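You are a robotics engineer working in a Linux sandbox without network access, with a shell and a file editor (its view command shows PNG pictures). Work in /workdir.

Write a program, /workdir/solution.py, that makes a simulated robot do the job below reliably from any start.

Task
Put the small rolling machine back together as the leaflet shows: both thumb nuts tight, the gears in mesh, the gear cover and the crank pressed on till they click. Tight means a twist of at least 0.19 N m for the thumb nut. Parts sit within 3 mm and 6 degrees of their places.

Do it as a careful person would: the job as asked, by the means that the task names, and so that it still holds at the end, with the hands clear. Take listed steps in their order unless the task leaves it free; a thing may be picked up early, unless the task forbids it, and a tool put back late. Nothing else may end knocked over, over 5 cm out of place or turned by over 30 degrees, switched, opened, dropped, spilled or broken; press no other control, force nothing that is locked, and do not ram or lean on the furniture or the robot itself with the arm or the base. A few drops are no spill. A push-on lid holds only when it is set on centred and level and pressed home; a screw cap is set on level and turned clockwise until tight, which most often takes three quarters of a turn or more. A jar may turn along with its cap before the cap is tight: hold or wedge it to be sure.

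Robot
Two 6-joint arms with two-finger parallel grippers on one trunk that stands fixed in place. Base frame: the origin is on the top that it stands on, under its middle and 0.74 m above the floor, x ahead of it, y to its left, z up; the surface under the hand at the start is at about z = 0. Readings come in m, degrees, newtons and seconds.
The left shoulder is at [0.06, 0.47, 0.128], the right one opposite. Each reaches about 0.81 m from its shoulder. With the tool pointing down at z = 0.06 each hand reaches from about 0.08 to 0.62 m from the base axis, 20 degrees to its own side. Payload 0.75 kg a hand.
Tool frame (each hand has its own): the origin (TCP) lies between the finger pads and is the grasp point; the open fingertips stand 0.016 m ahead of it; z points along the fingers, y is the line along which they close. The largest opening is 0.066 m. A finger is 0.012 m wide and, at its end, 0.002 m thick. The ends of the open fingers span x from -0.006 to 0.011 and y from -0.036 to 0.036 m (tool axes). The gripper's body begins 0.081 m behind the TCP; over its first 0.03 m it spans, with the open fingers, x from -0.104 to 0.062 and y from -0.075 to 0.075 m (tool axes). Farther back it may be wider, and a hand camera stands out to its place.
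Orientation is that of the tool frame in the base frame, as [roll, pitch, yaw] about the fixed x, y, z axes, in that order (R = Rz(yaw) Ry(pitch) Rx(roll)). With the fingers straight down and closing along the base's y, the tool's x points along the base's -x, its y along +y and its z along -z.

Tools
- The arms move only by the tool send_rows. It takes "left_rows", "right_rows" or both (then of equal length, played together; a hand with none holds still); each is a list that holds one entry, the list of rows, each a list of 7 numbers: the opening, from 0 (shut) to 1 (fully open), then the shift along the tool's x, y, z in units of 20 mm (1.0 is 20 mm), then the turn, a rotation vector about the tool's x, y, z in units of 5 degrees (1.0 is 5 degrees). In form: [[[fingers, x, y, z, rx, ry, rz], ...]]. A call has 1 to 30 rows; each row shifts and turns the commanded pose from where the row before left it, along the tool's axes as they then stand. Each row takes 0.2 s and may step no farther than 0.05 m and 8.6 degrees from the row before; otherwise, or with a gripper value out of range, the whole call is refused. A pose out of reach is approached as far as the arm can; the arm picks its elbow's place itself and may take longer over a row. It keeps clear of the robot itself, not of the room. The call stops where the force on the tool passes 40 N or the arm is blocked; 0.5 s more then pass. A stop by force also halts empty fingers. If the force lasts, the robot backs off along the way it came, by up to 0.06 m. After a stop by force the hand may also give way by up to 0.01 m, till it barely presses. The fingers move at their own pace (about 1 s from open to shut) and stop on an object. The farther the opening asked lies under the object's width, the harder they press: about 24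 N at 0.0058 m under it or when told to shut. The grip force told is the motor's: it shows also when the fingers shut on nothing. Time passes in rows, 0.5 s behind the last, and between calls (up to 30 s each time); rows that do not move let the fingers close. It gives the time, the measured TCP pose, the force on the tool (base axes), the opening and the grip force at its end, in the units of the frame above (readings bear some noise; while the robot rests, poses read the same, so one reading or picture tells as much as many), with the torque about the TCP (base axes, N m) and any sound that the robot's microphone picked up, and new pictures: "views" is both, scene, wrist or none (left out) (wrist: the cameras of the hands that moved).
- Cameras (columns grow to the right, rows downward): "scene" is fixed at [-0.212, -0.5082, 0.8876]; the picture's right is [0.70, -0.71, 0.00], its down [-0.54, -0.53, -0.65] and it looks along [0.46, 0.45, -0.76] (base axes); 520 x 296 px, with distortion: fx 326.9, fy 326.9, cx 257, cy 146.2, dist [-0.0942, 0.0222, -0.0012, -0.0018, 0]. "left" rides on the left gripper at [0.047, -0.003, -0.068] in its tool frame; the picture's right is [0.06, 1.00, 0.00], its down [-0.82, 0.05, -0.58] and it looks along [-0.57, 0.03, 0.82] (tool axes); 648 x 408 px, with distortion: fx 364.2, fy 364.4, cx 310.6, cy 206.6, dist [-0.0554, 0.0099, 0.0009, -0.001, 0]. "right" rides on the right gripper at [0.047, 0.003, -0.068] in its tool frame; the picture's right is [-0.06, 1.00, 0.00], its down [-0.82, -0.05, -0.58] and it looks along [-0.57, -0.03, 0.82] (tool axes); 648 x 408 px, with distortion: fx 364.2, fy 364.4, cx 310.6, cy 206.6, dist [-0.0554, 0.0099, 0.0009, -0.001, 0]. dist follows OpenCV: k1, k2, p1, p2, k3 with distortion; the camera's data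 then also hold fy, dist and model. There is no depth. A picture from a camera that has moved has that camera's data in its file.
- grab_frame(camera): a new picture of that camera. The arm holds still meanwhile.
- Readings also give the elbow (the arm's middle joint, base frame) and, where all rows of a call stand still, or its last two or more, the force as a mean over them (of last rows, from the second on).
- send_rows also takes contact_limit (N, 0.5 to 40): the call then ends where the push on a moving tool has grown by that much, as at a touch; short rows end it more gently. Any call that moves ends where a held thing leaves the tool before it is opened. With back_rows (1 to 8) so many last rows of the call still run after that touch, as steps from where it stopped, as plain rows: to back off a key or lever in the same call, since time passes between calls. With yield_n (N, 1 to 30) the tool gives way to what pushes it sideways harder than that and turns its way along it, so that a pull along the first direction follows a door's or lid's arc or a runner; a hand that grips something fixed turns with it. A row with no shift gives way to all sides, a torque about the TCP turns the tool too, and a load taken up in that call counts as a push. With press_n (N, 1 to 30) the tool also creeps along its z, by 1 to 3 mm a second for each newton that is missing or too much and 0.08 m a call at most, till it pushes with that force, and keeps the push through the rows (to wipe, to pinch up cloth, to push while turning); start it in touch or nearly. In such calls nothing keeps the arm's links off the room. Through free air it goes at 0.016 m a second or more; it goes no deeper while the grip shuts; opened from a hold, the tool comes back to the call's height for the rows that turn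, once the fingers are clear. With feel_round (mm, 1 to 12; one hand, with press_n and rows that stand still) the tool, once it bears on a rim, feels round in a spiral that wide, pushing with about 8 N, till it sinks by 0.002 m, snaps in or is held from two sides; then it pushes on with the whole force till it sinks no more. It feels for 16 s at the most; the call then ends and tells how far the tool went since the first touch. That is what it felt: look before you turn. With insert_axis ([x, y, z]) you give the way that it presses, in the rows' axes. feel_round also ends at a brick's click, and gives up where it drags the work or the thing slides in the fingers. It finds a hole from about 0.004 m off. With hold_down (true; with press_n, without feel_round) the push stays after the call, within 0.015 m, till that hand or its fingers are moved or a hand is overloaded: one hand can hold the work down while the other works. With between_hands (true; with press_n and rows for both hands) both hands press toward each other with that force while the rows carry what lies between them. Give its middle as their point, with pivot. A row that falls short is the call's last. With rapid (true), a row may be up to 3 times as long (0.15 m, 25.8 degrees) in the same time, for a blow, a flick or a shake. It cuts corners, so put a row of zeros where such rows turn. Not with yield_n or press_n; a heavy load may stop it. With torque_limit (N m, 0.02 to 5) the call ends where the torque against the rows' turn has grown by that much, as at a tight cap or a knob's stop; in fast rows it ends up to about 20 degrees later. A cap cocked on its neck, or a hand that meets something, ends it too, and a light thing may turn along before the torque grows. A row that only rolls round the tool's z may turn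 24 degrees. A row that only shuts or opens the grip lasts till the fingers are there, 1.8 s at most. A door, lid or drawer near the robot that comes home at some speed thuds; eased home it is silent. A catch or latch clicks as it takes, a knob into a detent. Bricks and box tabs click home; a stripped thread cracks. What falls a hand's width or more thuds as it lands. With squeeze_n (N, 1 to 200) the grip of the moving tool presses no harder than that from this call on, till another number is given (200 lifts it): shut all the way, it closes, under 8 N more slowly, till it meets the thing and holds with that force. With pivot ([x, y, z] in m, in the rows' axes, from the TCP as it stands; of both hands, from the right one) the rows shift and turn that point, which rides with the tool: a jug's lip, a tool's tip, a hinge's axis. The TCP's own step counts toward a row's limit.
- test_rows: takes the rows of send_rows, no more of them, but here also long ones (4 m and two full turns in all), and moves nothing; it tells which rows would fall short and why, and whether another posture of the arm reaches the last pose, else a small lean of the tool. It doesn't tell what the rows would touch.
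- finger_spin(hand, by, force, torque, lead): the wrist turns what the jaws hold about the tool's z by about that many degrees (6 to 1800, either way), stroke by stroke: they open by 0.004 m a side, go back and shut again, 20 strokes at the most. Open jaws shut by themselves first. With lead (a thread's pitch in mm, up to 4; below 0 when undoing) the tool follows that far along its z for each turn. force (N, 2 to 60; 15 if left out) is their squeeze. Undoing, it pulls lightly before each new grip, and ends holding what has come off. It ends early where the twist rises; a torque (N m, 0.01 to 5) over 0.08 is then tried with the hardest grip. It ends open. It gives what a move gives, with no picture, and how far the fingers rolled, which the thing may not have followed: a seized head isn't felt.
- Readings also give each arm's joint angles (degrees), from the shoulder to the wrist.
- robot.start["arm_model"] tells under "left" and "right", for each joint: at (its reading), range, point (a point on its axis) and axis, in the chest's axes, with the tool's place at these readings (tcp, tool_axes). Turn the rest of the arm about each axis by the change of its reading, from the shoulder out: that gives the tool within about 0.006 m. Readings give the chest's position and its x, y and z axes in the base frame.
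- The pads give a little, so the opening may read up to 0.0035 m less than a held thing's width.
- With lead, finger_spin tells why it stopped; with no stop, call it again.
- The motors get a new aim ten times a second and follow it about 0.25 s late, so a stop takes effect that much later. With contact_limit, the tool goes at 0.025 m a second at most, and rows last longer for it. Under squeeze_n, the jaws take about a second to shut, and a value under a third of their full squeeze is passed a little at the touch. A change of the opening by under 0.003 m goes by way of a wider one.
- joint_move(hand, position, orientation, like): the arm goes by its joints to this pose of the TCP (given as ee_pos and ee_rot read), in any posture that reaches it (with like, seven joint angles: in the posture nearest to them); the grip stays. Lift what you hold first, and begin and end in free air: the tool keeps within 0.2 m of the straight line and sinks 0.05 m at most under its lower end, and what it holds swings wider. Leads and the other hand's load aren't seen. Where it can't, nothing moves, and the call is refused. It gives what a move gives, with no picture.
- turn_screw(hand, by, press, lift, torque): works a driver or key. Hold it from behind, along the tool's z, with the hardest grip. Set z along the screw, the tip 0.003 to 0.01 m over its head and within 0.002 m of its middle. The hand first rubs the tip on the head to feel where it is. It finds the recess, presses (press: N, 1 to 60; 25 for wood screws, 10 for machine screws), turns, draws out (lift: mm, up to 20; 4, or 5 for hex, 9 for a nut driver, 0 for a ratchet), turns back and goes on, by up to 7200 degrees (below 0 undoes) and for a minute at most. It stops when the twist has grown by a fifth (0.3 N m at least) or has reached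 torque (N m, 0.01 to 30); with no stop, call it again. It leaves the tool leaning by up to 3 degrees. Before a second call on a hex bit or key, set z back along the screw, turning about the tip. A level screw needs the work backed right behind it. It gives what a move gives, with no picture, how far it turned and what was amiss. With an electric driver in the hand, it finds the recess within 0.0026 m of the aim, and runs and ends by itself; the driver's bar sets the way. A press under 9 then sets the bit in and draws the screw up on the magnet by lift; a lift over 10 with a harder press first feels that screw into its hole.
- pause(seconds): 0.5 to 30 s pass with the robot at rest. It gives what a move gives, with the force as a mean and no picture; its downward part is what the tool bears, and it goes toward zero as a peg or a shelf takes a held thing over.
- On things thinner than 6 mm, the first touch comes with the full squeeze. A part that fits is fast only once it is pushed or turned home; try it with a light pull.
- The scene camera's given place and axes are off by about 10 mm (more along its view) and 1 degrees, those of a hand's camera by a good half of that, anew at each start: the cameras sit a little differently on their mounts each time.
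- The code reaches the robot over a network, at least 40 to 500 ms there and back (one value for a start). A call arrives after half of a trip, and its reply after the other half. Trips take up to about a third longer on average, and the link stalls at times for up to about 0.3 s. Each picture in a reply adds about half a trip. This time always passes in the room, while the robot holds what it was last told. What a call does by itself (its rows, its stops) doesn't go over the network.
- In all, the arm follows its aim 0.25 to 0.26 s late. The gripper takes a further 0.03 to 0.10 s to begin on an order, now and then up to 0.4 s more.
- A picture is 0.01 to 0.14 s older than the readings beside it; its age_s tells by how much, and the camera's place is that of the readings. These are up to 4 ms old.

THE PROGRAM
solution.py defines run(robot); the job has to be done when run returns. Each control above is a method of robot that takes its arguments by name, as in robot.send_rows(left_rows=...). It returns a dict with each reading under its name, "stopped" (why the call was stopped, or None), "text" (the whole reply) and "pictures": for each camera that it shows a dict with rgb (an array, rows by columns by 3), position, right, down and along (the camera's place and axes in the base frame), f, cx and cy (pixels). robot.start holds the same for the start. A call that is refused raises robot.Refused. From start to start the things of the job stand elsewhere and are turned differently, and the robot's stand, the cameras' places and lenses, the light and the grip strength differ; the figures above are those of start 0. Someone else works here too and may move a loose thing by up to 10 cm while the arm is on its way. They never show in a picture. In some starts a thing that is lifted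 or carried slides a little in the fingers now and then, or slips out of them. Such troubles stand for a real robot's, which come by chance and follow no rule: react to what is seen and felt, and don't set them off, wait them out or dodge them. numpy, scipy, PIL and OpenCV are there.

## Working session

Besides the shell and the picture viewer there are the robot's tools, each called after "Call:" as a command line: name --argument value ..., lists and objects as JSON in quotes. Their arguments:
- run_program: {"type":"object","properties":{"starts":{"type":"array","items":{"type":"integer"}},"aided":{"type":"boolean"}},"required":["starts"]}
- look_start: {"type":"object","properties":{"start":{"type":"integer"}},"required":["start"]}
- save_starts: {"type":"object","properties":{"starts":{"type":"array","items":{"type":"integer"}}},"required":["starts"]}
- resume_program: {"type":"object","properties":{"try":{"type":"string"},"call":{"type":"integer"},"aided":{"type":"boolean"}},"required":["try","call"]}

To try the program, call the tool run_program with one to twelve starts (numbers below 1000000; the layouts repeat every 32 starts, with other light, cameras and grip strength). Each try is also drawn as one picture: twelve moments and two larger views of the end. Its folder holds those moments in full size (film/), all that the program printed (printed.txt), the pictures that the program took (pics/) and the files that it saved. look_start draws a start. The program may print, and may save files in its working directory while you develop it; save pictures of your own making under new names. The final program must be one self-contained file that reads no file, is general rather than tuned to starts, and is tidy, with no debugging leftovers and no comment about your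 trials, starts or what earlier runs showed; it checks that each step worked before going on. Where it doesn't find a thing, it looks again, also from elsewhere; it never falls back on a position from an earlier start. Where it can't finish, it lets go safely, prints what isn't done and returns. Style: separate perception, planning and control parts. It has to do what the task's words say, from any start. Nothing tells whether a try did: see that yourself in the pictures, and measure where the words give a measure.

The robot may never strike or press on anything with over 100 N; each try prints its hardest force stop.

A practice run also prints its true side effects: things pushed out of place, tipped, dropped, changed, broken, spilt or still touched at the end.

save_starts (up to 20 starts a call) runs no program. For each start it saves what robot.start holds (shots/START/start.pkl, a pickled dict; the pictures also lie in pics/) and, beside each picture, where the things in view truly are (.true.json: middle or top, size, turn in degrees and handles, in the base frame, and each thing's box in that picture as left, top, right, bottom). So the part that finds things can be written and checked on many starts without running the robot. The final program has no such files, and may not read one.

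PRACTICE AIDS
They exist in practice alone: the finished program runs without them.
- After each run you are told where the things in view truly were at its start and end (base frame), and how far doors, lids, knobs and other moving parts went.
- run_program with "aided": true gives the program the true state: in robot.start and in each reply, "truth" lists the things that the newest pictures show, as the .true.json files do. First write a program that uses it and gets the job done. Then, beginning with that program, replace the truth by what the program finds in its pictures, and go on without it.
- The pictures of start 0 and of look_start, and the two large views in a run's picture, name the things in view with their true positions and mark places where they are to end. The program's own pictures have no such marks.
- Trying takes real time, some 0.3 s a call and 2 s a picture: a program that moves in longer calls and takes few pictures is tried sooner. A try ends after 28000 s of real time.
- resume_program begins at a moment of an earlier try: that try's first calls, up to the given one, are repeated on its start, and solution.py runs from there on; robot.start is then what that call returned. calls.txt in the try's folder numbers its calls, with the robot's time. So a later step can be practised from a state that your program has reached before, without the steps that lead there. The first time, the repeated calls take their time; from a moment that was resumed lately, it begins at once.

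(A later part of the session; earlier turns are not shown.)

```bash
cd /workdir && cat src/k_fetch.py src/l_fit.py
```

```text
# ---------------------------------------------------------------------------
# Control: fetching parts
# ---------------------------------------------------------------------------

class Fetcher:
    """Brings a part into the hand of an arm that can take it to its goal."""

    RELAY_COST = 1.5

    def __init__(self, crew):
        self.crew, self.bench = crew, crew.bench
        self.source, self.tried = None, {arm: [] for arm in crew.arms}

    def fetch(self, shape, goal, twins_goal):
        """Gives the arm that then holds the part."""
        doubts = misses = 0
        for _ in range(24):
            if not any(part.shape is shape for part in self.bench.parts):
                self.find_again(shape, self.bench.machine.middle)
            parts = [part for part in self.bench.parts if part.shape is shape]
            cost, arm, part, relay = self.choose(parts, goal, twins_goal)
            if cost == np.inf:
                if not (doubts and any(self.shove(part) for part in parts)):
                    doubts += 1
                if doubts == 3:
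                    raise Trouble("no arm can bring the %s to its place" % shape.name)
                for part in parts:
                    self.sight(self.crew.nearest(part.middle), part)
            elif not self.sight(arm, part):
                continue
            elif not self.take(arm, part, relay or goal):
                misses += 1
                if misses % 4 == 0 and self.shove(part):
                    self.sight(self.crew.active, part)
            elif relay:
                self.put_down(arm, relay)
            else:
                return arm
        raise Trouble("the %s could not be picked up" % shape.name)

    def choose(self, parts, goal, twins_goal):
        """(cost, arm, part, relay) for the part that suits the goal best, with an eye to where its twin has to go."""
        plans = []
        for part in parts:
            cost, arm, relay = self.plan(part, goal)
            if twins_goal and is_tall(part.shape):
                cost += sum(min(self.plan(twin, twins_goal)[0], 50) for twin in parts if twin is not part)
            plans.append((cost, arm, part, relay))
        return min(plans, key=lambda plan: plan[0])

    def planner(self, arm, part):
        return GripPlanner(self.crew.space(arm, part), part.shape, self.tried[arm])

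    def berth_of(self, part):
        """Where a part waits; it has to rise until it is off whatever goes through it."""
        points, lowest = self.bench.machine.skin, part.heights[0]
        through = points[part.distance(points * [1, 1, 0] + part.middle * Z) < 0, 2]
        return Berth(part.pose, max(through.max(initial=0) + 8 * MM - lowest, 36 * MM if part.shape is TUBE else 30 * MM))

    def plan(self, part, goal):
        """(cost, arm, relay): who takes the part, and where it is laid down for a new grip, if it must be."""
        arms, source = self.crew.arms, self.berth_of(part)
        planners = [self.planner(arm, part) for arm in arms]
        plans = [(planner.plan(source, goal)[0], arm, None) for planner, arm in zip(planners, arms)]
        if min(plan[0] for plan in plans) > self.RELAY_COST + 1.5 + 3 * is_tall(part.shape):
            cost, giver, relay = plan_relay(planners, source, goal, self.bench.table.room(self.bench.things(part)))
            plans.append((cost + self.RELAY_COST, arms[giver], relay))
        say("plans", part.shape.name, ["%.1f" % plan[0] for plan in plans])  #dev
        return min(plans, key=lambda plan: plan[0])

    def sees(self, picture, part, spread):
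        """Correct a part's pose by a picture; gives how well it shows the part there."""
        near = self.bench.near(part)
        fit = locate(picture, part.shape, part.pose, spread, near)
        seen = Thing(part.shape, fit.pose)
        if fit.count < 16 or not is_new(seen, [twin for twin in near if twin.shape is part.shape]) \
                or fit.support < 0.75 and not has_its_tint(picture, seen):
            return 0
        if part.shape in (BUSH, NUT, GEAR, WIPER) and part.heights[0] < 3 * MM and part.heights[1] < 0.04:
            # The width of so small a thing tells less of its distance than the table does.
            sight = seen.middle - picture.pose[:3, 3]
            fit.pose[:3, 3] += 0.65 * (part.middle - seen.middle)[2] * sight / sight[2]
        if fit.support > 0.5:
            part.pose = fit.pose
        return fit.support

    def sight(self, arm, part):
        """Look at a part from near by; if it is not there, search for it and tell so."""
        shape, pictures, stands = part.shape, [], lean_of(part.pose) < 10 * DEG
        target = apply(part.pose, [0, 0, shape.bounds[1, 2] - 5 * MM]) if stands else part.middle
        farther = 0.03 * (shape is PLATE) if stands else 0.7 * shape.size
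        arm.set_fingers(FULL_OPENING)
        for distance, bearing, across in ((0.15, 0, 5), (0.2, 1, 9), (0.2, -1, 9)):
            bearing += len(self.tried[arm])
            picture = self.crew.look(arm, target, distance + farther, bearing, 0.4, self.bench.near(part))
            if picture:
                spread = rest_spread(shape, part.pose, across, 1.5, 1.5 if is_tall(shape) and stands else 0.3, 0.8 * across)
                if self.sees(picture, part, spread) > 0.5:
                    return True
                pictures.append(picture)
        if pictures:
            say("MISSING", shape.name)  #dev
            self.bench.parts.remove(part)
            self.find_again(shape, part.middle, pictures)
        return not pictures

    def take(self, arm, part, goal):
        """Pick a part up; tells whether the arm then holds it."""
        self.source = self.berth_of(part)
        _, grip = self.planner(arm, part).plan(self.source, goal)
        if grip is None:
            return False
        part.pose = part.pose @ grip.symmetry
        self.tried[arm].append(part.pose @ grip.tool)
        if not self.close_on(arm, part, grip):
            return False
        T = part.pose @ grip.tool
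        astray = untwist(inv(arm.tool) @ T) * [1, 0, 1, 0, 1, part.shape is CRANK]
        arm.load, arm.pinch = Thing(part.shape, twist(astray) @ inv(grip.tool)), grip.pinch
        self.bench.parts.remove(part)
        arm.move(pose(p=self.source.rise * way_up(T)) @ arm.tool)
        arm.see_load(arm.picture(), fresh=True)
        return True

    def close_on(self, arm, part, grip):
        """Go to a grip and shut the fingers; tells whether the part is between them."""
        shape, width, T = part.shape, grip.pinch.width * MM, part.pose @ grip.tool
        above = pose(p=max(clearing(part, T), 0.025) * way_up(T))
        arm.set_fingers(width + SPARE)
        if not self.crew.gets_to(arm, above @ T):
            return False
        if self.sees(arm.picture(), part, rest_spread(shape, part.pose, 1.4, 0.8, 0.3)) < (0.5 if attitude_cost(T) < 0.6 else 0.2):
            return False
        T = part.pose @ over_ground(grip.tool, part)
        if self.reach(arm, T):
            arm.set_fingers(0)
        say("pick", arm.side, shape.name, "tilt %.0f" % (np.arcsin(T[2, 0]) / DEG), "lean %.0f" % (lean_of(part.pose) / DEG), six(inv(T) @ arm.tool), "open", arm.opening, arm.reply[arm.side + "_grasp_force"], arm.force)  #dev
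        if not -3.5 * MM < arm.opening - width < 2.5 * MM:
            arm.set_fingers(width + SPARE)
            arm.move(above @ T)
            arm.aim_known = False
            return False
        return True

    @staticmethod
    def reach(arm, T):
        """Lower the open fingers to a pose, or to the ground just before it; tells whether they got there."""
        near = pose(p=6 * MM * way_up(T)) @ T
        stopped = arm.move(near)
        arm.settle(near, 2 * MM, 2 * MM, DEG, PAD, 2)
        drift = arm.drift
        stopped = stopped or arm.move(T)
        arm.settle(T, 1.1 * MM, 0.9 * MM, 0.8 * DEG, PAD)
        short = (apply(arm.tool, PAD) - apply(T, PAD))[2]
        if arm.bears and short < 3.5 * MM:
            say("NOTE ground", short / MM, arm.force)  #dev
            T, arm.drift = shift(z=short + 1.8 * MM) @ T, drift
            arm.move(T, free=False)
            arm.settle(T, 1.1 * MM, 0.9 * MM, 0.8 * DEG, PAD, 2)
        return not stopped and norm(apply(arm.tool, PAD) - apply(T, PAD)) < 3.5 * MM

    def shove(self, part):
        """Push a fallen part to where there is more room round it; tells whether there was a way to."""
        if is_tall(part.shape) and lean_of(part.pose) < 10 * DEG:
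            return False
        crew, room = self.crew, self.bench.table.room(self.bench.things(part))
        plans = [(*plan_shove(crew.space(arm, part, hand=hand_shape(0)), part, room), arm) for arm in crew.arms]
        _, first, way, arm = min(plans, key=lambda plan: plan[0])
        if first is None:
            return False
        above = shift(z=max(clearing(part, first), 0.025))
        arm.set_fingers(0)
        if not crew.gets_to(arm, above @ first):
            return False
        if self.reach(arm, first):
            start = arm.tool
            for T in (pose(p=t * way) @ start for t in (0.25, 0.5, 0.75, 1)):
                if arm.move(T, pace=0.004, free=False) or norm((T - arm.tool)[:3, 3]) > 8 * MM:
                    break
            way = (arm.tool - start)[:3, 3] * [1, 1, 0]
            say("NOTE shoved", arm.side, part.shape.name, way / MM, arm.force)  #dev
            part.pose = pose(p=way - 7 * MM * unit(way)) @ part.pose
            arm.move(pose(p=2 * MM * Z - 5 * MM * unit(way)) @ arm.tool, free=False)
        arm.move(above @ arm.tool)
        return True

    def put_down(self, arm, berth):
        """Set the load on a berth, or else on the table wherever that can be done, and enter it as a part that waits."""
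        shape, space = arm.load.shape, self.crew.space(arm, hand=hand_on(arm.pinch))
        room = self.bench.table.room(self.bench.things())
        rests = resting(shape)[::-1 if is_tall(shape) and shape is not TUBE else 1]
        others = (other for rest in rests for berths in table_berths(room, shape, rest, lambda T: softness(arm.chain, T))
                  for other in berths)
        for berth in itertools.chain([berth], others):
            for _, place in place_options(space, shape, inv(arm.load.pose), berth)[:1]:
                return self.set_on(arm, place, berth.rise)
        raise Trouble("there is no place for the %s" % shape.name)

    def set_on(self, arm, place, rise):
        self.crew.go(arm, arm.joints_for(shift(z=rise) @ place @ inv(arm.load.pose)))
        arm.see_load(arm.picture())
        T = place @ inv(arm.load.pose)
        arm.move(shift(z=rise) @ T)
        arm.settle(shift(z=rise) @ T, point=arm.load.pose[:3, 3], up=3 * MM, tries=3)
        arm.move(shift(z=4 * MM) @ T)
        arm.settle(shift(z=4 * MM) @ T, MM, 1.5 * MM, point=arm.load.pose[:3, 3], tries=3)
        arm.move(shift(z=-MM) @ T, pace=0.003, free=False)
        part = settled(arm.let_go(), 10 * DEG)
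        self.bench.parts.append(part)
        say("put", arm.side, part.shape.name, "tilt %.0f" % (np.arcsin(T[2, 0]) / DEG), "lean %.0f" % (lean_of(part.pose) / DEG), part.middle / MM)  #dev
        arm.move(shift(z=max(clearing(part, arm.tool), 0.025)) @ arm.tool)

    def find_again(self, shape, near, pictures=()):
        """Look for a part that has been moved or dropped, and enter it."""
        self.bench.parts.append(self.crew.look_for(shape, near, self.bench.things(), pictures))
        say("FOUND", shape.name, self.bench.parts[-1].middle / MM, "lean %.0f" % (lean_of(self.bench.parts[-1].pose) / DEG))  #dev


# ---------------------------------------------------------------------------
# Control: setting a part into the machine
# ---------------------------------------------------------------------------

def machine_spread(machine, across, up, lean, turn):
    return spread_about([0, 0, machine.shape.points[:, 2].mean()], across, across, up, lean, lean, turn)


def see_machine(bench, picture, hiding, least=30):
    """Correct the machine's pose by a picture; tells whether it shows the machine there."""
    machine, others = bench.machine, hiding + bench.near(bench.machine)
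    middle = machine.shape.points.mean(0)
    level = upright([*apply(machine.pose, middle)[:2], middle[2]], yaw_of(machine.pose)) @ pose(p=-middle)
    fit = track(picture, machine.shape, level, machine_spread(machine, 1, 0.7, 0.2, 0.4),
                machine_spread(machine, 5, 1, 0.3, 3), others)
    if fit.support > 0.55 and fit.count > least:
        machine.pose = fit.pose
        return True
    return False


def see_fitted(picture, machine, step, yaw):
    """How a part stands off its place, as a pose in the place's frame; None if the picture does not show it."""
    place, shape = machine.pose @ step.place(yaw), step.shape
    guesses = [place @ pose(rot(lean * DEG * Y)) for lean in ((-4, -2, 0, 2, 4) if shape is WIPER else (0,))]
    fit = max((locate(picture, shape, guess, rest_spread(shape, guess, 0.8, 4, 1), [machine]) for guess in guesses),
              key=lambda fit: fit.evidence)
    say("CHECK", shape.name, "%.2f" % fit.support, six(inv(place) @ fit.pose), fit.count)  #dev
    return inv(place) @ fit.pose if fit.support > 0.5 and fit.count > 15 else None


class Fitting:
    """Takes the part that an arm holds down through the gates of its step; heights are in mm."""

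    TRIALS = [(r * np.cos(a), r * np.sin(a), turn) for r, a, turn in
              zip(np.sqrt(np.linspace(-0.6, 7, 40).clip(0)), np.arange(40) * 2.4, itertools.cycle((0, 0, 1, -1, 0)))]

    def __init__(self, crew, arm, step, yaw, scatter):
        self.crew, self.bench, self.arm, self.step, self.yaw = crew, crew.bench, arm, step, yaw
        self.scatter, self.top, self.fall, arm.latched = scatter, step.rest + step.rise / MM, 0, False

    def tool_at(self, height, x=0, y=0, turn=0):
        x, y, turn = self.scatter * np.array([x, y, turn * {GEAR: 4, PLATE: 0.3}.get(self.step.shape, 1)])
        place = upright(np.array([self.step.x + x, y, height]) * MM, self.yaw + turn * DEG)
        return self.bench.machine.pose @ place @ inv(self.arm.load.pose)

    @property
    def height(self):
        return apply(inv(self.bench.machine.pose), self.arm.held.pose[:3, 3])[2] / MM

    def tell(self, *words):  #dev
        say("  ", *words, six(inv(self.bench.machine.pose @ upright((self.step.x * MM, 0, 0), self.yaw)) @ self.arm.held.pose), self.arm.force)  #dev

    def run(self):
        """Set the part in; where that fails, it is lifted out of the machine again."""
        self.inspect()
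        try:
            for gate, floor in zip(self.step.gates, self.step.gates[1:] + (self.step.rest,)):
                self.pass_gate(gate, floor)
            if self.fall > MM:
                self.descend(self.step.rest + self.fall / MM)
            else:
                self.press_home()
        except Trouble:
            self.lift_out()
            raise

    def lift_out(self):
        self.arm.move(shift(z=max(self.top - self.height, 0) * MM) @ self.arm.tool, pace=0.006, free=False)

    def see(self):
        picture = self.arm.picture()
        self.arm.see_load(picture, [self.bench.machine])
        return see_machine(self.bench, picture, [self.arm.held])

    def inspect(self):
        """Measure part and machine in one picture from a lookout, and hover over the place."""
        crew, arm, step, machine = self.crew, self.arm, self.step, self.bench.machine
        berth = step.berth(machine, self.yaw)
        options = place_options(crew.space(arm, hand=hand_on(arm.pinch)), step.shape, inv(arm.load.pose), berth)
        self.fall = (options[0][1] - berth.pose)[2, 3] if options else berth.falls[-1]
        if options:
            self.yaw = yaw_of(inv(machine.pose) @ options[0][1])
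        elif not is_tall(step.shape):
            raise Trouble("the %s cannot be set in as it is held" % step.shape.name)
        lookouts = plan_inspection(crew.space(arm), arm.preview, machine, machine_spread(machine, 4, 1, 0.3, 1.5),
                                   np.array([step.x, 0, step.gates[-1]]) * MM, self.tool_at(self.top))
        looked = False
        for lookout, rise in itertools.islice(lookouts, 4):
            if crew.gets_to(arm, lookout):
                looked = True
                if self.see():
                    arm.move(shift(z=rise) @ self.tool_at(self.top))
                    arm.move(self.tool_at(self.top))
                    return
        if looked:
            crew.find_machine()
        raise Trouble("the machine is not seen from over the place of the %s" % step.shape.name)

    def look_again(self, gate, n):
        """Before a new try at a gate: the part may have given way in the fingers."""
        tall = is_tall(self.step.shape)
        if gate == self.step.gates[0] and (n % (4 if tall else 8) == 0 or tall and n % 2 == 0 and self.arm.bears):
            self.lift_out()
            self.inspect()
        elif not tall:
            self.hover(gate + 3, (0, 0, 0), False, 0)
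            self.see()

    def hover(self, height, trial, free, tries):
        """Hold the part at a height over its place; tells whether it got down there."""
        T = self.tool_at(height, *trial)
        self.descend(height + 12)
        self.arm.move(T, pace=0.005, free=False)
        if self.height > height + 3.5 and self.arm.bears:
            self.tell("NOTE blocked")  #dev
            self.arm.move(self.tool_at(self.height + 4), free=False)
            return False
        self.arm.settle(T, 0.6 * MM, 1.5 * MM, point=self.arm.load.pose[:3, 3], tries=tries, free=free)
        return True

    def descend(self, height):
        """Go down a stretch on which nothing should be in the way."""
        while self.height > height + 4:
            goal = max(height, self.height - 20)
            self.arm.move(self.tool_at(goal), pace=0.006, free=False)
            if self.height > goal + 7:
                raise Trouble("the %s is stuck on its way down" % self.step.shape.name)
            if goal == height:
                break

    def pass_gate(self, gate, floor):
        """Peck lightly at a gate, a little to all sides if need be, until the part goes through."""
        free, blocked = gate == self.step.gates[0], 0
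        for n, trial in enumerate(self.TRIALS):
            if n:
                self.look_again(gate, n)
            if not self.hover(gate + 3, trial, free, 6 if free else 2):
                blocked += 1
            elif self.sinks(gate, floor, trial):
                return
            if blocked == 6:
                break
        raise Trouble("the %s does not go in" % self.step.shape.name)

    def sinks(self, gate, floor, trial):
        """Lower the part by stages into a gate that has free way down to a floor; tells whether it follows."""
        self.tell("hover")  #dev
        stages = [(gate - 3.5, gate - 1.2), (gate - 6.5, max(gate - 3, floor + 2.3))]
        if gate - floor > (10.5 if floor == self.step.rest else 14):
            stages += [(gate - 9, gate - 4.8), (gate - 11.5, gate - 7)]
        for n, (aim, height) in enumerate(stages):
            self.arm.move(self.tool_at(aim, *trial), pace=0.003, free=False)
            self.tell(*(("on",) if n else ("PECK", gate)))  #dev
            if self.height > height and (n or self.arm.force[2] > 3):
                return False
        return True

    def press_home(self):
        arm, step = self.arm, self.step
        self.descend(step.rest + 8)
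        for depth in (3, 6, 9, 13, 17, 22):
            arm.move(self.tool_at(step.rest - depth), pace=0.003, free=False)
            self.tell("seat", depth)  #dev
            if arm.latched if step.clicks else self.height < step.rest + 2 or depth > 6:
                break
        else:
            raise Trouble("the %s does not click home" % step.shape.name)
        if not step.clicks and self.height > step.rest + 6:
            raise Trouble("the %s does not go down to its place" % step.shape.name)
        # A light pull undoes the click, so such a part is let go while it is still pressed.
        arm.move(shift(z=-2 * MM) @ arm.tool if step.clicks else self.tool_at(self.height + 0.5), free=False)


class NutDriver:
    """Turns a nut down its thread, stroke by stroke, and tightens it."""

    OPENING, RISE, SEATED, TIGHT = 0.031, 0.03, 0.15, 0.22
    FREE_RUN = 5.75 * 360 * DEG

    def __init__(self, crew, step, nut):
        self.crew, self.bench, self.step, self.nut = crew, crew.bench, step, nut
        self.arm, self.grips, self.turned = None, None, 0

    def run(self):
        for _ in range(3):
            self.move_in()
            try:
                tight = self.drive()
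            except Trouble:
                say("NOTE", short_trace())  #dev
                tight = False
            if not self.look_from_above():
                self.crew.find_machine()
                self.centre()
            if tight:
                return
        raise Trouble("the thumb nut does not get tight")

    def move_in(self):
        """Choose the arm and its stroke, and bring the open fingers over the nut."""
        crew, nut = self.crew, self.nut
        plans = [(*plan_stroke(crew.space(arm, nut, hand=hand_shape(24, 7)), nut.pose), arm) for arm in crew.arms]
        _, self.grips, self.arm = min(plans, key=lambda plan: plan[0])
        say("stroke plans", ["%.1f" % plan[0] for plan in plans], self.grips and (len(self.grips), 180 - lean_of(self.grips[0]) / DEG))  #dev
        if self.grips is None:
            raise Trouble("no arm can turn the thumb nut")
        self.arm.set_fingers(self.OPENING + 5 * MM)
        crew.go(self.arm, self.arm.joints_for(shift(z=self.RISE) @ nut.pose @ self.grips[0]))

    def drive(self):
        """Long strokes while the nut runs free, then slow ones; tells whether their twist twice got high enough."""
        slow = [upright((0, 0, 0), -2.5 * DEG * k) @ self.grips[0] @ shift(-2.5 * MM) for k in range(20)]
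        stops, stopped = [], False
        while len(stops) < 30:
            room = int((self.FREE_RUN - self.turned) / STROKE_STEP)
            if room > 2 and not stopped:
                stopped = self.stroke(self.grips[:room + 1], torque_limit=self.SEATED)
            else:
                stopped = self.stroke(slow, torque_limit=self.TIGHT)
                stops.append(stopped)
            if sum(stops[-6:]) == 2:
                # A stop twists back a little, so the last stroke runs on until the fingers slip.
                self.stroke(slow[:12])
                return True
        return False

    def centre(self):
        place = self.bench.machine.pose @ self.step.place()
        self.nut.pose = pose(self.nut.pose[:3, :3], [*place[:2, 3], self.nut.pose[2, 3]])

    def see(self, picture):
        """Correct the poses of machine and nut by a picture; tells whether it shows the machine where it was."""
        nut = self.nut
        if not see_machine(self.bench, picture, [nut], least=10):
            return False
        self.centre()
        tight, wide = (rest_spread(NUT, nut.pose, across, 1, 0.1) for across in (1.5, 4))
        fit = track(picture, NUT, nut.pose, tight, wide, [self.bench.machine])
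        if fit.support > 0.5:
            place = np.r_[fit.pose[:2, 3], np.clip(fit.pose[2, 3], PLATE_TOP * MM, (PLATE_TOP + THREAD) * MM)]
            nut.pose = pose(nut.pose[:3, :3], place)
            say("   nut at", fit.pose[:3, 3] / MM)  #dev
        return True

    def look_from_above(self):
        """Lift the open fingers off the nut and measure anew, as the twist may have turned the machine."""
        arm = self.arm
        arm.set_fingers(self.OPENING + 5 * MM)
        arm.move(shift(z=self.RISE + (self.nut.pose @ self.grips[0] - arm.tool)[2, 3]) @ arm.tool)
        return self.see(arm.picture())

    def take_hold(self, grip):
        """Shut the fingers on the nut; where it is not right between them, they come down on it anew."""
        arm = self.arm
        for attempt in range(4):
            if attempt or not self.see(arm.picture()) or norm((self.nut.pose @ grip - arm.tool)[:3, 3]) > 6 * MM:
                say("NOTE anew" if attempt or norm((self.nut.pose @ grip - arm.tool)[:3, 3]) < 0.02 else "anew", attempt, (self.nut.pose @ grip - arm.tool)[:3, 3] / MM)  #dev
                if not self.look_from_above():
                    break
                arm.move(shift(z=self.RISE / 2) @ self.nut.pose @ grip)
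                arm.move(self.nut.pose @ grip)
                self.see(arm.picture())
            arm.settle(self.nut.pose @ grip, 0.8 * MM, 1.0 * MM, 2 * DEG, PAD * Z, 4)
            arm.set_fingers(0)
            if abs(arm.opening - PINCHES[NUT][0].width * MM) < 3.5 * MM:
                return
        raise Trouble("the fingers do not find the thumb nut")

    def stroke(self, grips, **limit):
        """Grip the nut, turn through these grips and go back open; tells whether the twist rose to the limit."""
        arm = self.arm
        self.take_hold(grips[0])
        joints, before = [arm.joints_for(self.nut.pose @ grip) for grip in grips], arm.tool
        stopped = arm.follow(joints[1:], free=False, **limit) or ""
        angle = (10 * DEG - yaw_of(arm.tool @ inv(before))) % (2 * np.pi) - 10 * DEG
        self.turned += angle
        say("  stroke %.0f" % (angle / DEG), limit, stopped[:50], arm.torque, arm.force, arm.opening)  #dev
        arm.set_fingers(self.OPENING)
        arm.follow(joints[np.argmin([travel(q, arm.q) for q in joints])::-1])
        return "torque" in stopped


def nudge_wiper(crew, step):
    """Push a wiper that leans outward in its slot upright with the shut fingertips."""
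    machine, side = crew.bench.machine, np.sign(step.x)
    plans = [(*plan_nudge(crew.space(arm, hand=hand_shape(0)), machine.pose, side), arm) for arm in crew.arms]
    _, poses, arm = min(plans, key=lambda plan: plan[0])
    if poses is None:
        raise Trouble("no arm can reach the wiper that leans")
    arm.set_fingers(0)
    crew.go(arm, arm.joints_for(poses[0]))
    before = machine.pose
    see_machine(crew.bench, arm.picture(), [])
    outside, beside, pushed = (machine.pose @ inv(before) @ T for T in poses)
    near = blend(beside, outside, 0.25)
    arm.move(near)
    arm.settle(near, 0.7 * MM, 2 * MM, DEG)
    for T in (beside, pushed, pushed, beside):
        arm.move(T, pace=0.002)
        say("NOTE nudge" if T is pushed else "  nudge", arm.side, apply(inv(machine.pose) @ arm.tool, [4 * MM, 0, 16 * MM]) / MM, arm.force)  #dev
    arm.move(outside)
```

```bash
cd /workdir && cat src/m_job.py src/j_crew.py
```

```text
# ---------------------------------------------------------------------------
# Control: the steps of the leaflet
# ---------------------------------------------------------------------------

class Job:
    def __init__(self, robot):
        self.crew = Crew(robot)
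        self.bench, self.fetcher = self.crew.bench, Fetcher(self.crew)
        self.done, self.gear_turn = 0, 0.0

    def run(self):
        Survey(self.crew).run()
        self.assemble()

    def assemble(self):
        for step in STEPS[self.done:]:
            keep(self, "step %d %s" % (self.done, step.shape.name))  #dev
            self.do(step)
            self.done += 1
            self.bench.machine.shape = machine_shape(self.done)
            if step.shape is WIPER:
                self.straighten(step)
        keep(self, "step 15 wipers")  #dev
        for step in STEPS:
            if step.shape is WIPER:
                self.straighten(step)

    def goal(self, step):
        return step.berth(self.bench.machine, self.yaw_for(step))

    def yaw_for(self, step):
        """A part's turn in the machine; the second gear's teeth go between those of the first."""
        return TOOTH / 2 - self.gear_turn if step.shape is GEAR and step.x < 0 else 0.0

    def do(self, step):
        part = self.seat(step)
        if step.shape is NUT:
            NutDriver(self.crew, step, part).run()
        self.bench.parts.remove(part)

    def seat(self, step):
        """Set a part in until it is seen to sit in its place; gives the part."""
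        self.fetcher, setbacks = Fetcher(self.crew), 0
        for _ in range(8):
            try:
                self.put_back()
                part = self.set_in(step)
                if part and self.sits(step, part):
                    return part
            except Dropped as drop:
                say("DROPPED", step.shape.name, drop.part.middle / MM)  #dev
                self.fetcher.find_again(step.shape, drop.part.middle)
            except Trouble:
                say("NOTE setback", short_trace())  #dev
                setbacks += 1
                if setbacks == 3:
                    raise
        raise Trouble("the %s does not sit in its place" % step.shape.name)

    def set_in(self, step):
        """Fetch a part, set it into the machine and let go of it; gives the part, or None if it would not go in."""
        twins = [self.goal(later) for later in STEPS[self.done + 1:] if later.shape is step.shape]
        arm = self.fetcher.fetch(step.shape, self.goal(step), twins[0] if twins else None)
        for scatter in (1, 1.5, 2):
            try:
                Fitting(self.crew, arm, step, self.yaw_for(step), scatter).run()
                break
            except Trouble:
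                say("NOTE", short_trace())  #dev
                continue
        else:
            return None
        part = arm.let_go()
        self.bench.parts.append(part)
        arm.move(shift(z=max(clearing(part, arm.tool), step.rise if step.rise < 0.06 else 0)) @ arm.tool)
        return part

    def measure(self, step, yaw, is_right):
        """How a part stands off its place, from looks across the machine; None if it is not seen there.

        One look will do if it shows the part right; else the middle one of three counts.
        """
        crew, machine, arm, offs = self.crew, self.bench.machine, self.crew.active, []
        arm.set_fingers(FULL_OPENING)
        across = wrap(yaw_of(machine.pose) + np.pi / 2 - yaw_to(arm.chain.shoulder - machine.middle), np.pi)
        for bearing in across + np.array([0, np.pi, 0.7, -0.7]):
            middle = Thing(step.shape, machine.pose @ step.place(yaw)).middle
            picture = crew.look(arm, middle, 0.24 if is_tall(step.shape) else 0.18, bearing, 0.7)
            if picture and see_machine(self.bench, picture, []):
                off = see_fitted(picture, Thing(machine_shape(self.done, step), machine.pose), step, yaw)
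                offs += [] if off is None else [untwist(off)]
                if len(offs) == 3 or len(offs) == 1 and is_right(twist(offs[0])):
                    break
        return twist(np.median(offs, 0)) if offs else None

    def sits(self, step, part):
        """Look whether a part sits in its place, and note where it is."""
        shape, machine = step.shape, self.bench.machine
        yaw, fast = yaw_of(inv(machine.pose) @ part.pose), self.crew.active.latched or not step.clicks

        def is_home(off):
            turned = shape is CRANK and abs(yaw + yaw_of(off)) > 4 * DEG
            return off[2, 3] < (2.5 if shape is PLATE else 3.5) * MM and norm(off[:2, 3]) < 3.5 * MM \
                and lean_of(off) < 7 * DEG and not turned

        off = self.measure(step, yaw, is_home)
        if off is None:
            return not self.lies_about(part) and fast
        part.pose = machine.pose @ step.place(yaw) @ off
        if shape is GEAR and step.x > 0:
            self.gear_turn = yaw + yaw_of(off)
        return fast and is_home(off)

    def lies_about(self, part):
        """Whether a part that was felt to go home but is not seen there lies on the table; it is then entered there."""
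        try:
            part.pose = self.crew.look_for(part.shape, part.middle, self.bench.things(part), most=6).pose
        except Trouble:
            return False
        return True

    def straighten(self, step):
        """A wiper can stay leaning outward in its slot; it is then pushed upright."""
        def stands(off):
            return np.sign(step.x) * apply(off, WIPER.bounds.mean(0))[0] < 2 * MM

        for _ in range(4):
            off = self.measure(step, 0.0, stands)
            if off is None or stands(off):
                return
            nudge_wiper(self.crew, step)
        raise Trouble("a wiper does not stay upright")

    def put_back(self):
        """Set down what a hand still holds."""
        for arm in self.crew.arms:
            if arm.load:
                self.fetcher.put_down(arm, self.fetcher.source)

    def stand_clear(self):
        self.put_back()
        if self.crew.active:
            self.crew.park(self.crew.active)


def run(robot):
    job = Job(robot)
    for stage in (job.run, job.stand_clear):
        try:
            stage()
        except Exception as trouble:
            left = [step.shape.name for step in STEPS[job.done:]]
            print("Stopped: %s. Not fitted: %s." % (trouble, ", ".join(left) or "nothing"))


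# ---------------------------------------------------------------------------
# Control: both arms at the bench, moving about and looking
# ---------------------------------------------------------------------------

class Crew:
    """The two arms, of which one works at a time while the other stands aside."""

    def __init__(self, robot):
        self.left, self.right = self.arms = Arm(robot, "left"), Arm(robot, "right")
        self.bench = Bench([arm.chain.shoulder for arm in self.arms])
        self.active = None

    def other(self, arm):
        return self.right if arm is self.left else self.left

    def nearest(self, point):
        """The arm with an empty hand that is nearest to a point."""
        return min(self.arms, key=lambda arm: norm(arm.chain.shoulder - point) + 9 * bool(arm.load))

    @staticmethod
    def parked(arm):
        return arm.joints_for(tool_frame([0.32, 0.43 * arm.chain.sign, 0.28], -0.15 * arm.chain.sign))

    def space(self, arm, *skip, hand=None):
        """The room that an arm has once the other one stands aside: as it is, or with this bare hand."""
        other = self.other(arm)
        aside = arm_points(other.chain, self.parked(other) if self.active is other else other.q)
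        return Space(arm.chain, np.vstack([self.bench.points(*skip), aside]), self.bench.wall, self.bench.floor,
                     hand or hand_shape(round(arm.opening / MM)), None if hand else arm.load)

    def go(self, arm, q):
        if self.active is self.other(arm):
            self.park(self.active)
        self.active = arm
        for _ in range(4):
            space = self.space(arm)
            route = space.route(arm.q, q, 14 * MM) or space.route(arm.q, q, 5 * MM)
            if route is None:
                if space.gap(arm.q) > 8 * MM or not space.is_free_above(arm.q, 0.06):
                    break
                say("NOTE lift", space.gap(arm.q) / MM)  #dev
                arm.move(shift(z=0.06) @ arm.tool)
            elif arm.follow(route):
                say("go stopped", arm.reply["stopped"])  #dev
                arm.move(shift(z=0.02) @ arm.tool)
            else:
                if not arm.aim_known and not arm.load and space.gap(q) > 15 * MM:
                    before = arm.q  #dev
                    arm.take_aim(q + arm.bias(q) - arm.drift)
                    say("retook aim", (before - q) / DEG, (arm.q - q) / DEG)  #dev
                return
        raise Trouble("there is no free way for the %s arm" % arm.side)

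    def gets_to(self, arm, T):
        """Bring the tool to a pose; tells whether there was a way."""
        try:
            self.go(arm, arm.joints_for(T))
        except Trouble:
            say("NOTE", short_trace())  #dev
            return False
        return True

    def park(self, arm):
        self.go(arm, self.parked(arm))
        self.active = None

    def look(self, arm, target, distance, bearing=0.0, slant=0.3, screens=()):
        """A picture of a target; None if the arm has no view of it."""
        q = plan_view(self.space(arm), screens, arm.mount, target, distance, bearing, slant)
        if q is None:
            return None
        self.go(arm, q)
        return arm.picture()

    def sweep(self, coverage, take_in, enough, most):
        """Take the views of a coverage in turn until enough has been seen, or so many were taken."""
        while most and coverage.views:
            gain, arm, q = coverage.next_view(self.active)
            if enough(gain):
                return
            if self.space(arm).gap(q) > 18 * MM:
                self.go(arm, q)
                picture = arm.picture()
                take_in(picture)
                coverage.add(picture, self.bench.things())
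                say("sweep", arm.side, "%.3f" % gain)  #dev
                most -= 1

    def examine(self, hunch, known):
        """(support, thing) from close looks at what may be a lost thing."""
        arm, distance, pictures = self.nearest(hunch.middle), 0.16 + 0.9 * hunch.shape.size, []
        screens = [thing for thing in known if thing.distance(hunch.middle) < 0.15]
        for bearing, slant in ((0, 0.15), (1.3, 0.6), (-1.3, 0.6), (np.pi, 0.5), (0, 0.6)):
            if len(pictures) < 3:
                picture = self.look(arm, hunch.middle, distance, bearing, slant, screens) \
                    or self.look(self.other(arm), hunch.middle, distance, bearing, slant, screens)
                pictures += [picture] if picture else []
        support, T = identify(pictures, hunch, known)
        say("EXAMINED", hunch.shape.name, len(pictures), "%.2f" % support, six(hunch.pose), six(T))  #dev
        return support, settled(Thing(hunch.shape, T))

    def look_for(self, shape, near, known, pictures=(), most=40):
        """Search the table for a thing, first round a likely place; the longer that takes, the less is asked."""
        cells, leads, examined = table_cells(), [], []

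        def take_in(picture):
            leads.extend((fit.support, Thing(shape, fit.pose)) for fit in hunches(picture, shape, known))

        for picture in pictures:
            take_in(picture)
        for arm in self.arms:
            if not arm.load:
                arm.set_fingers(FULL_OPENING)
            arm.picture()
        coverage = Coverage(cells, np.exp(-norm((cells - near)[:, :2]) / 0.09), self.arms)
        for n in range(most):
            support, hunch = max(leads, key=lambda lead: lead[0], default=(0, None))
            if support > max(0.7 - 0.04 * n, 0.4) and len(examined) <= 1 + n // 2:
                examined.append(self.examine(hunch, known))
                leads[:] = [lead for lead in leads if norm(lead[1].middle - hunch.middle) > 0.025]
            else:
                self.sweep(coverage, take_in, lambda _: False, 1)
            support, thing = max(examined, key=lambda result: result[0], default=(0, None))
            if support > max(0.71 - 0.012 * n, 0.52):
                return thing
        raise Trouble("the %s is lost" % shape.name)

    def find_machine(self):
        """The machine is not where it was: search for it from a safe height."""
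        bench, machine = self.bench, self.bench.machine
        bench.floor = bench.FOG
        try:
            machine.pose = flat(self.look_for(machine.shape, machine.middle, bench.things(machine)).pose)
        finally:
            bench.floor = 0.0
        say("FOUND machine", six(machine.pose))  #dev


def table_cells():
    """Points all over the part of the table that the arms can work on."""
    cells = sheet_of(np.arange(-0.08, 0.56, 0.015), np.arange(-0.42, 0.7, 0.015)).reshape(-1, 3)
    return cells[norm(np.abs(cells) - [0.06, 0.47, 0]) > 0.11]


class Survey:
    """The first look round: calibrates both arms, finds the parts and maps the table."""

    VIEWS = (0.3, 0, 0.2), (0.3, 1.4, 0.5), (0.3, -1.4, 0.5), (0.3, 3.1, 0.4), (0.3, 0, 0.55), (0.27, 0, 0)

    def __init__(self, crew):
        self.crew, self.bench = crew, crew.bench
        self.pictures = {arm: [] for arm in crew.arms}

    def run(self):
        crew = self.crew
        for arm in (crew.right, crew.left):
            arm.draw_in()
        crew.park(crew.right)
        for arm in crew.arms:
            self.find_mount(arm)
        self.calibrate(crew.left, HOUSING, np.array([0.24, 0.12, 0]))
        plate = self.find_landmark(crew.left, PLATE, np.array([0.34, -0.04, 0]), rough=False)
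        self.align(plate, self.calibrate(crew.right, PLATE, plate[:3, 3]))
        self.take_stock()

    @staticmethod
    def find_mount(arm):
        shots = []
        for opening in (0.03, 0.008, FULL_OPENING):
            arm.set_fingers(opening)
            arm.picture()
            shots.append((Picture(arm.reply["pictures"][arm.side]), arm.opening))
        arm.mount = fit_mount(shots, arm.mount)

    def find_landmark(self, arm, shape, near, rough):
        """The pose of a large thing, looked for round a likely place."""
        cells, found = table_cells(), []

        def spread_of(thing):
            return rest_spread(shape, thing.pose, *((4, 10, 3) if rough else (2.5,)))

        def take_in(picture):
            found.extend(sightings(Overhead(picture), shape, laid_out(shape), spread_of, least=0.75))

        self.crew.sweep(Coverage(cells, np.exp(-norm(cells - near) / 0.06), [arm]), take_in, lambda _: found, 12)
        if not found:
            raise Trouble("the %s was not found" % shape.name)
        return flat(found[0].pose) @ laid_out(shape)

    def calibrate(self, arm, shape, near):
        """Learn an arm's errors from views all round one thing; gives that thing's pose."""
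        mount = arm.mount
        for attempt in range(3):
            arm.mount, arm.chain.offsets, arm.chain.sag = mount, np.zeros(6), np.zeros(3)
            calibration = Calibration(arm.chain, mount, self.find_landmark(arm, shape, near, rough=True))
            pictures = []
            for distance, bearing, slant in self.VIEWS:
                landmark = Thing(shape, calibration.landmark())
                picture = self.crew.look(arm, landmark.middle * [1, 1, 0.6], distance + 0.03 * (shape is PLATE),
                                         bearing + 0.6 * attempt, slant)
                if picture and calibration.take_in(picture, shape):
                    arm.mount = calibration.mount()
                    pictures.append(picture)
            if calibration.agreeing >= 5 - (attempt > 0):
                self.pictures[arm] = pictures
                say("calibrated", arm.side, len(pictures), calibration.x[:9] / DEG, np.round(calibration.misses, 0))  #dev
                return calibration.landmark()
        raise Trouble("the %s arm could not be calibrated" % arm.side)

    def align(self, by_left, by_right):
        """Correct both waists so that the arms agree on where one thing lies."""
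        left, right = (np.cross(Z, T[:3, 3] - arm.chain.shoulder)[:2] for arm, T in zip(self.crew.arms, (by_left, by_right)))
        turns = np.linalg.solve(np.c_[left, -right], (by_right - by_left)[:2, 3])
        say("align", turns / DEG, "yaw left", wrap(yaw_of(by_left) + turns[0] - yaw_of(by_right) - turns[1], np.pi) / DEG)  #dev
        if np.abs(turns).max() < 4.5 * DEG:
            for arm, turn in zip(self.crew.arms, turns):
                arm.chain.offsets = arm.chain.offsets - arm.chain.sign * turn * np.eye(6)[0]

    def take_stock(self):
        crew, bench = self.crew, self.bench
        search, pictures = Search(), []
        cells = table_cells()
        cells = np.vstack([cells, cells[(cells[:, 1] > 0.1) & (cells[:, 1] < 0.58) & (cells[:, 0] > 0.05)][::2] + 0.08 * Z])
        coverage = Coverage(cells, np.ones(len(cells)), crew.arms)

        def take_in(picture):
            search.add(picture)
            pictures.append(picture)

        for arm, earlier in self.pictures.items():
            for picture in earlier:
                picture.pose = arm.chain.true_pose(picture.joints) @ arm.mount
                take_in(picture)
                coverage.add(picture, bench.things())
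        crew.sweep(coverage, take_in, lambda gain: gain < 0.02 and not search.missing(), 24)
        found = search.found()
        if HOUSING in search.missing():
            raise Trouble("the housing was not found")
        bench.machine = next(thing for thing in found if thing.shape is HOUSING)
        bench.parts = [thing for thing in found if thing.shape is not HOUSING]
        bench.fixtures += [Thing(REST, shift(z=-PLATE_REST) @ part.pose) for part in found if part.shape is PLATE]
        for _ in range(4):
            if find_rack(crew, pictures, RACKED):
                break
            crew.sweep(coverage, take_in, lambda _: False, 3)
        else:
            raise Trouble("the rack was not found")
        for picture in pictures:
            bench.table.add(picture, bench.things())
        bench.read_map()
        bench.floor = 0.0


def find_rack(crew, pictures, racked):
    """Find the rack by the parts in it and enter both; tells whether that worked."""
    bench = crew.bench
    for guess in rack_guesses(pictures, racked):
        things = [Thing(shape, guess @ pose(p=np.array(place) * MM)) for shape, place in racked]
        picture = crew.look(crew.left, apply(guess, 0.08 * Z), 0.32, slant=0.35)
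        pictures += [picture] if picture else []
        seen = []
        for thing, (_, place) in zip(things, racked):
            others = [other for other in things if other is not thing] + [Thing(RACK, guess)]
            views = sorted(pictures, key=lambda view: -view.shows(thing.skin).mean())[:3]
            fit = max((locate(view, thing.shape, thing.pose, rest_spread(thing.shape, thing.pose, 5, 1), others)
                       for view in views), key=lambda fit: fit.support * min(fit.count, 80))
            if fit.support > 0.6:
                thing.pose = upright([*fit.pose[:2, 3], thing.pose[2, 3]], yaw_of(guess))
                seen.append((np.array(place[:2]) * MM, fit.pose[:2, 3]))
        say("rack", six(guess), len(seen))  #dev
        if len(seen) >= max(len(racked) - 1, 1):
            bench.rack = Thing(RACK, level_fit(*map(np.array, zip(*seen))) if len(seen) > 2 else guess)
            for thing in things:
                thing.pose = upright(thing.pose[:3, 3], yaw_of(bench.rack.pose))
            bench.parts += things
            return True
    return False
```

```bash
cd /workdir && sed -n 487,638p runs/055_start66/log.txt | grep -v "sweep\| trk \| loc " | cut -c1-230
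```

```text
820 STATE step 12 brass gear clock 1548 wall 1526 cpu 168
820 plans brass gear ['inf', '5.1', '3.1']
830 pick right brass gear tilt -0 lean 0 [ 0.48  0.39  0.18  0.13 -0.25 -0.2 ] open 0.0277 22.3 [ 0.3 -1.   4.6]
833    # send_rows stopped in row 18 (right hand): the held thing left the tool; the commanded pose is now the measured one
833 DROPPED brass gear [ 202.51 -110.31   60.84]
839 retook aim [ 0.08 -1.65  0.5   0.25 -0.6   0.26] [ 0.08 -0.72  0.49  0.26 -0.42  0.24]
847 EXAMINED brass gear 3 0.63 [410.67 -59.55   4.41   0.68  67.15   1.08] [426.52 -82.92  42.76  -7.63 121.23  93.84]
853 EXAMINED brass gear 3 0.34 [402.51  -1.44  19.62  -5.12  79.25 -10.78] [ 429.3     0.1     9.82  117.58   13.54 -117.03]
861 EXAMINED brass gear 3 0.48 [452.13 -89.4   15.44 -68.11  74.07  64.09] [436.84 -58.51  11.58  58.53  81.14 -54.29]
870 EXAMINED brass gear 3 0.58 [410.65  32.06   1.81   0.61  69.11   2.52] [439.46  20.17  31.98 -72.96  64.8   64.51]
878 EXAMINED brass gear 3 0.63 [412.2  -51.     0.63   0.35  69.04   2.28] [439.93 -83.7   15.65 -56.96  88.07  62.41]
878 FOUND brass gear [427.99 -78.23  41.83] lean 101
878 plans brass gear ['inf', '7.6', '7.5']
888 plans brass gear ['inf', '7.2', '6.9']
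896 MISSING brass gear
907 EXAMINED brass gear 3 0.67 [414.96 -62.51  15.95  -0.71  97.19   0.7 ] [441.4  -91.07  25.39 -77.5   67.51  34.54]
914 EXAMINED brass gear 3 0.45 [412.54  15.59  15.45  -0.99  95.76   1.29] [436.46  17.76  24.22 -62.06  76.17  52.18]
921 EXAMINED brass gear 3 0.68 [413.5  -33.46  15.02  -0.68  96.09   0.8 ] [441.98 -82.38  15.2  -61.49  80.47  68.06]
923 FOUND brass gear [442.62 -77.43  14.62] lean 93
923 plans brass gear ['inf', '7.7', '7.3']
934 pick right brass gear tilt -44 lean 87 [ 2.54  0.49  0.48 -0.11  0.24 -0.49] open 0.0 13.0 [-0.4  0.1  1.2]
936 plans brass gear ['inf', '7.8', '7.4']
939 retook aim [ 0.28 -0.42 -0.01 -0.13  0.14  0.16] [ 0.25 -0.29 -0.53 -0.11  0.54  0.14]
946 MISSING brass gear
958 EXAMINED brass gear 3 0.55 [413.71 -54.72  14.52  -0.58  88.6    0.71] [442.08 -82.34  22.37 -73.63  72.08  47.76]
964 EXAMINED brass gear 3 0.29 [337.27 -61.58  24.24 -87.11  53.9   89.44] [337.03 -46.39   2.23  -8.14   3.13 111.33]
972 EXAMINED brass gear 3 0.74 [406.62 -34.55   9.01   0.74  67.97   1.68] [426.02 -30.6   27.72   6.82 104.82   6.39]
972 FOUND brass gear [430.85 -30.53  26.43] lean 105
972 plans brass gear ['3.7', '7.1', '5.5']
980 MISSING brass gear
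990 EXAMINED brass gear 3 0.72 [415.17  37.5   15.54  -1.14 100.17   0.77] [406.86   9.9   77.84  15.29  84.89  18.04]
990 FOUND brass gear [411.84   9.99  78.21] lean 86
990 plans brass gear ['inf', 'inf', '8.5']
996 plans brass gear ['inf', '8.5', '6.0']
1003 MISSING brass gear
1013 EXAMINED brass gear 3 0.57 [410.61 122.89   8.66  -0.61  78.66   1.07] [435.78 118.72  24.7  -79.38  59.98  45.55]
1018    # send_rows stopped in row 3 (right hand): the force on the tool passed its limit at 40 N (the readings are from after the stop); the commanded pose is now the measured one
1018 go stopped stopped in row 3 (right hand): the force on the tool passed its limit at 40 N (the readings are from after the stop); the commanded pose is now the measured one
1021 retook aim [-0.22 -0.81 -2.48 -0.45  0.31  0.83] [-0.2  -0.45 -1.06 -0.36  0.22  0.04]
1024 EXAMINED brass gear 3 0.47 [416.29 -36.15   0.01  -1.15  71.36   0.54] [426.64 -34.74  15.66  -9.29  91.22   2.86]
1031 EXAMINED brass gear 3 0.68 [412.58  29.65   7.89  -0.9   78.65   0.78] [408.51  -1.27  76.49  -0.98  84.04  -0.85]
1033 FOUND brass gear [413.48  -1.25  77.01] lean 84
1033 plans brass gear ['3.3', '7.1', '4.9']
1048 NOTE shoved left brass gear [-38.06 -67.46   0.  ] [-1.7  4.2 -0.4]
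1057 MISSING brass gear
1068 EXAMINED brass gear 3 0.53 [440.29 -90.44  15.2  -68.21  74.36  63.81] [442.78 -82.57  13.63 -62.72  77.5   63.  ]
1074 EXAMINED brass gear 3 0.52 [508.57 -92.15  14.79 -69.16  71.35  67.2 ] [ 495.83 -106.81   13.28  -57.63   86.26   53.92]
1080 EXAMINED brass gear 3 0.61 [414.46 -40.     3.15  -0.95  74.44   0.32] [441.08 -61.8   13.55  70.94  58.76 -70.63]
1089 EXAMINED brass gear 3 0.64 [411.16  20.12  11.13  -0.71  82.22   1.1 ] [ 411.09   55.2    11.22  -70.74   40.8  -100.37]
1098 EXAMINED brass gear 3 0.00 [ 470.26 -104.38   15.6   -61.55   86.92   49.38] [ 470.26 -104.38   15.6   -61.55   86.92   49.38]
1098 FOUND brass gear [415.78  55.31  15.1 ] lean 70
1098 plans brass gear ['inf', 'inf', '8.4']
1112 pick left brass gear tilt -26 lean 70 [-1.66  2.5   0.2  -0.36  0.09 -0.39] open 0.0 13.0 [-1.1  1.4  1.6]
1114 plans brass gear ['inf', 'inf', '10.6']
1117 retook aim [ 0.1   1.52 -2.52 -0.41  1.72  0.15] [ 0.08  1.49 -1.83 -0.15  0.88  0.1 ]
1126 plans brass gear ['inf', 'inf', '12.3']
1133 plans brass gear ['inf', 'inf', 'inf']
1140 MISSING brass gear
1150 EXAMINED brass gear 3 0.64 [419.66 127.09  14.18  -1.38  99.39   1.61] [442.1  143.13  20.55  54.33  90.76 -59.35]
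1156 EXAMINED brass gear 3 0.72 [419.98  47.42   7.93  -0.99  77.     1.33] [407.18  54.94  96.9  -18.99  80.33 -18.2 ]
1156 FOUND brass gear [412.13  55.13  97.59] lean 82
1156 plans brass gear ['5.5', '8.4', '5.2']
1179 NOTE shoved left brass gear [-38.73  66.6    0.  ] [ 1.9 -4.  -0.5]
1188 MISSING brass gear
1198 EXAMINED brass gear 3 0.70 [421.08  55.92   2.38  -1.85  73.1    0.59] [429.82  81.93   9.15   3.3   86.47 -11.55]
1204 EXAMINED brass gear 3 0.68 [417.3  202.33   0.12  -1.23  73.12   1.61] [408.8  184.91  33.65  61.    63.44  75.78]
1204 FOUND brass gear [434.74  81.11  14.73] lean 86
1204 plans brass gear ['inf', 'inf', 'inf']
1211 MISSING brass gear
1221 EXAMINED brass gear 3 0.56 [418.9  152.7   15.69  -1.3   99.3    1.44] [421.12 173.45  12.58   2.6   82.1    6.25]
1227 EXAMINED brass gear 3 0.64 [420.14 112.28  15.3   -1.53  99.25   1.44] [416.79 111.33   7.5   40.67  75.26  50.44]
1233 EXAMINED brass gear 3 0.82 [419.71  65.87  10.74  -1.61  81.55   1.41] [416.21  57.03  23.43 -65.17  60.55 -73.83]
1233 FOUND brass gear [421.15  57.18  24.19] lean 81
1233 plans brass gear ['inf', 'inf', '7.9']
1241 plans brass gear ['inf', 'inf', '10.6']
1244 plans brass gear ['inf', 'inf', 'inf']
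1244 NOTE setback Trouble('no arm can bring the brass gear to its place') @ fetch:2403 < set_in:2962 < seat:2946
1244 plans brass gear ['inf', 'inf', 'inf']
1247 plans brass gear ['inf', 'inf', 'inf']
1250 plans brass gear ['inf', 'inf', 'inf']
1250 NOTE setback Trouble('no arm can bring the brass gear to its place') @ fetch:2403 < set_in:2962 < seat:2946
1250 plans brass gear ['inf', 'inf', 'inf']
1253 plans brass gear ['inf', 'inf', 'inf']
1256 plans brass gear ['inf', 'inf', 'inf']
1256 NOTE setback Trouble('no arm can bring the brass gear to its place') @ fetch:2403 < set_in:2962 < seat:2946
1256 RESULT failed at 12 Trouble('no arm can bring the brass gear to its place') @ fetch:2403 < set_in:2962 < seat:2946 < do:2935 < assemble:2917 < run:2912 < run:3147
```

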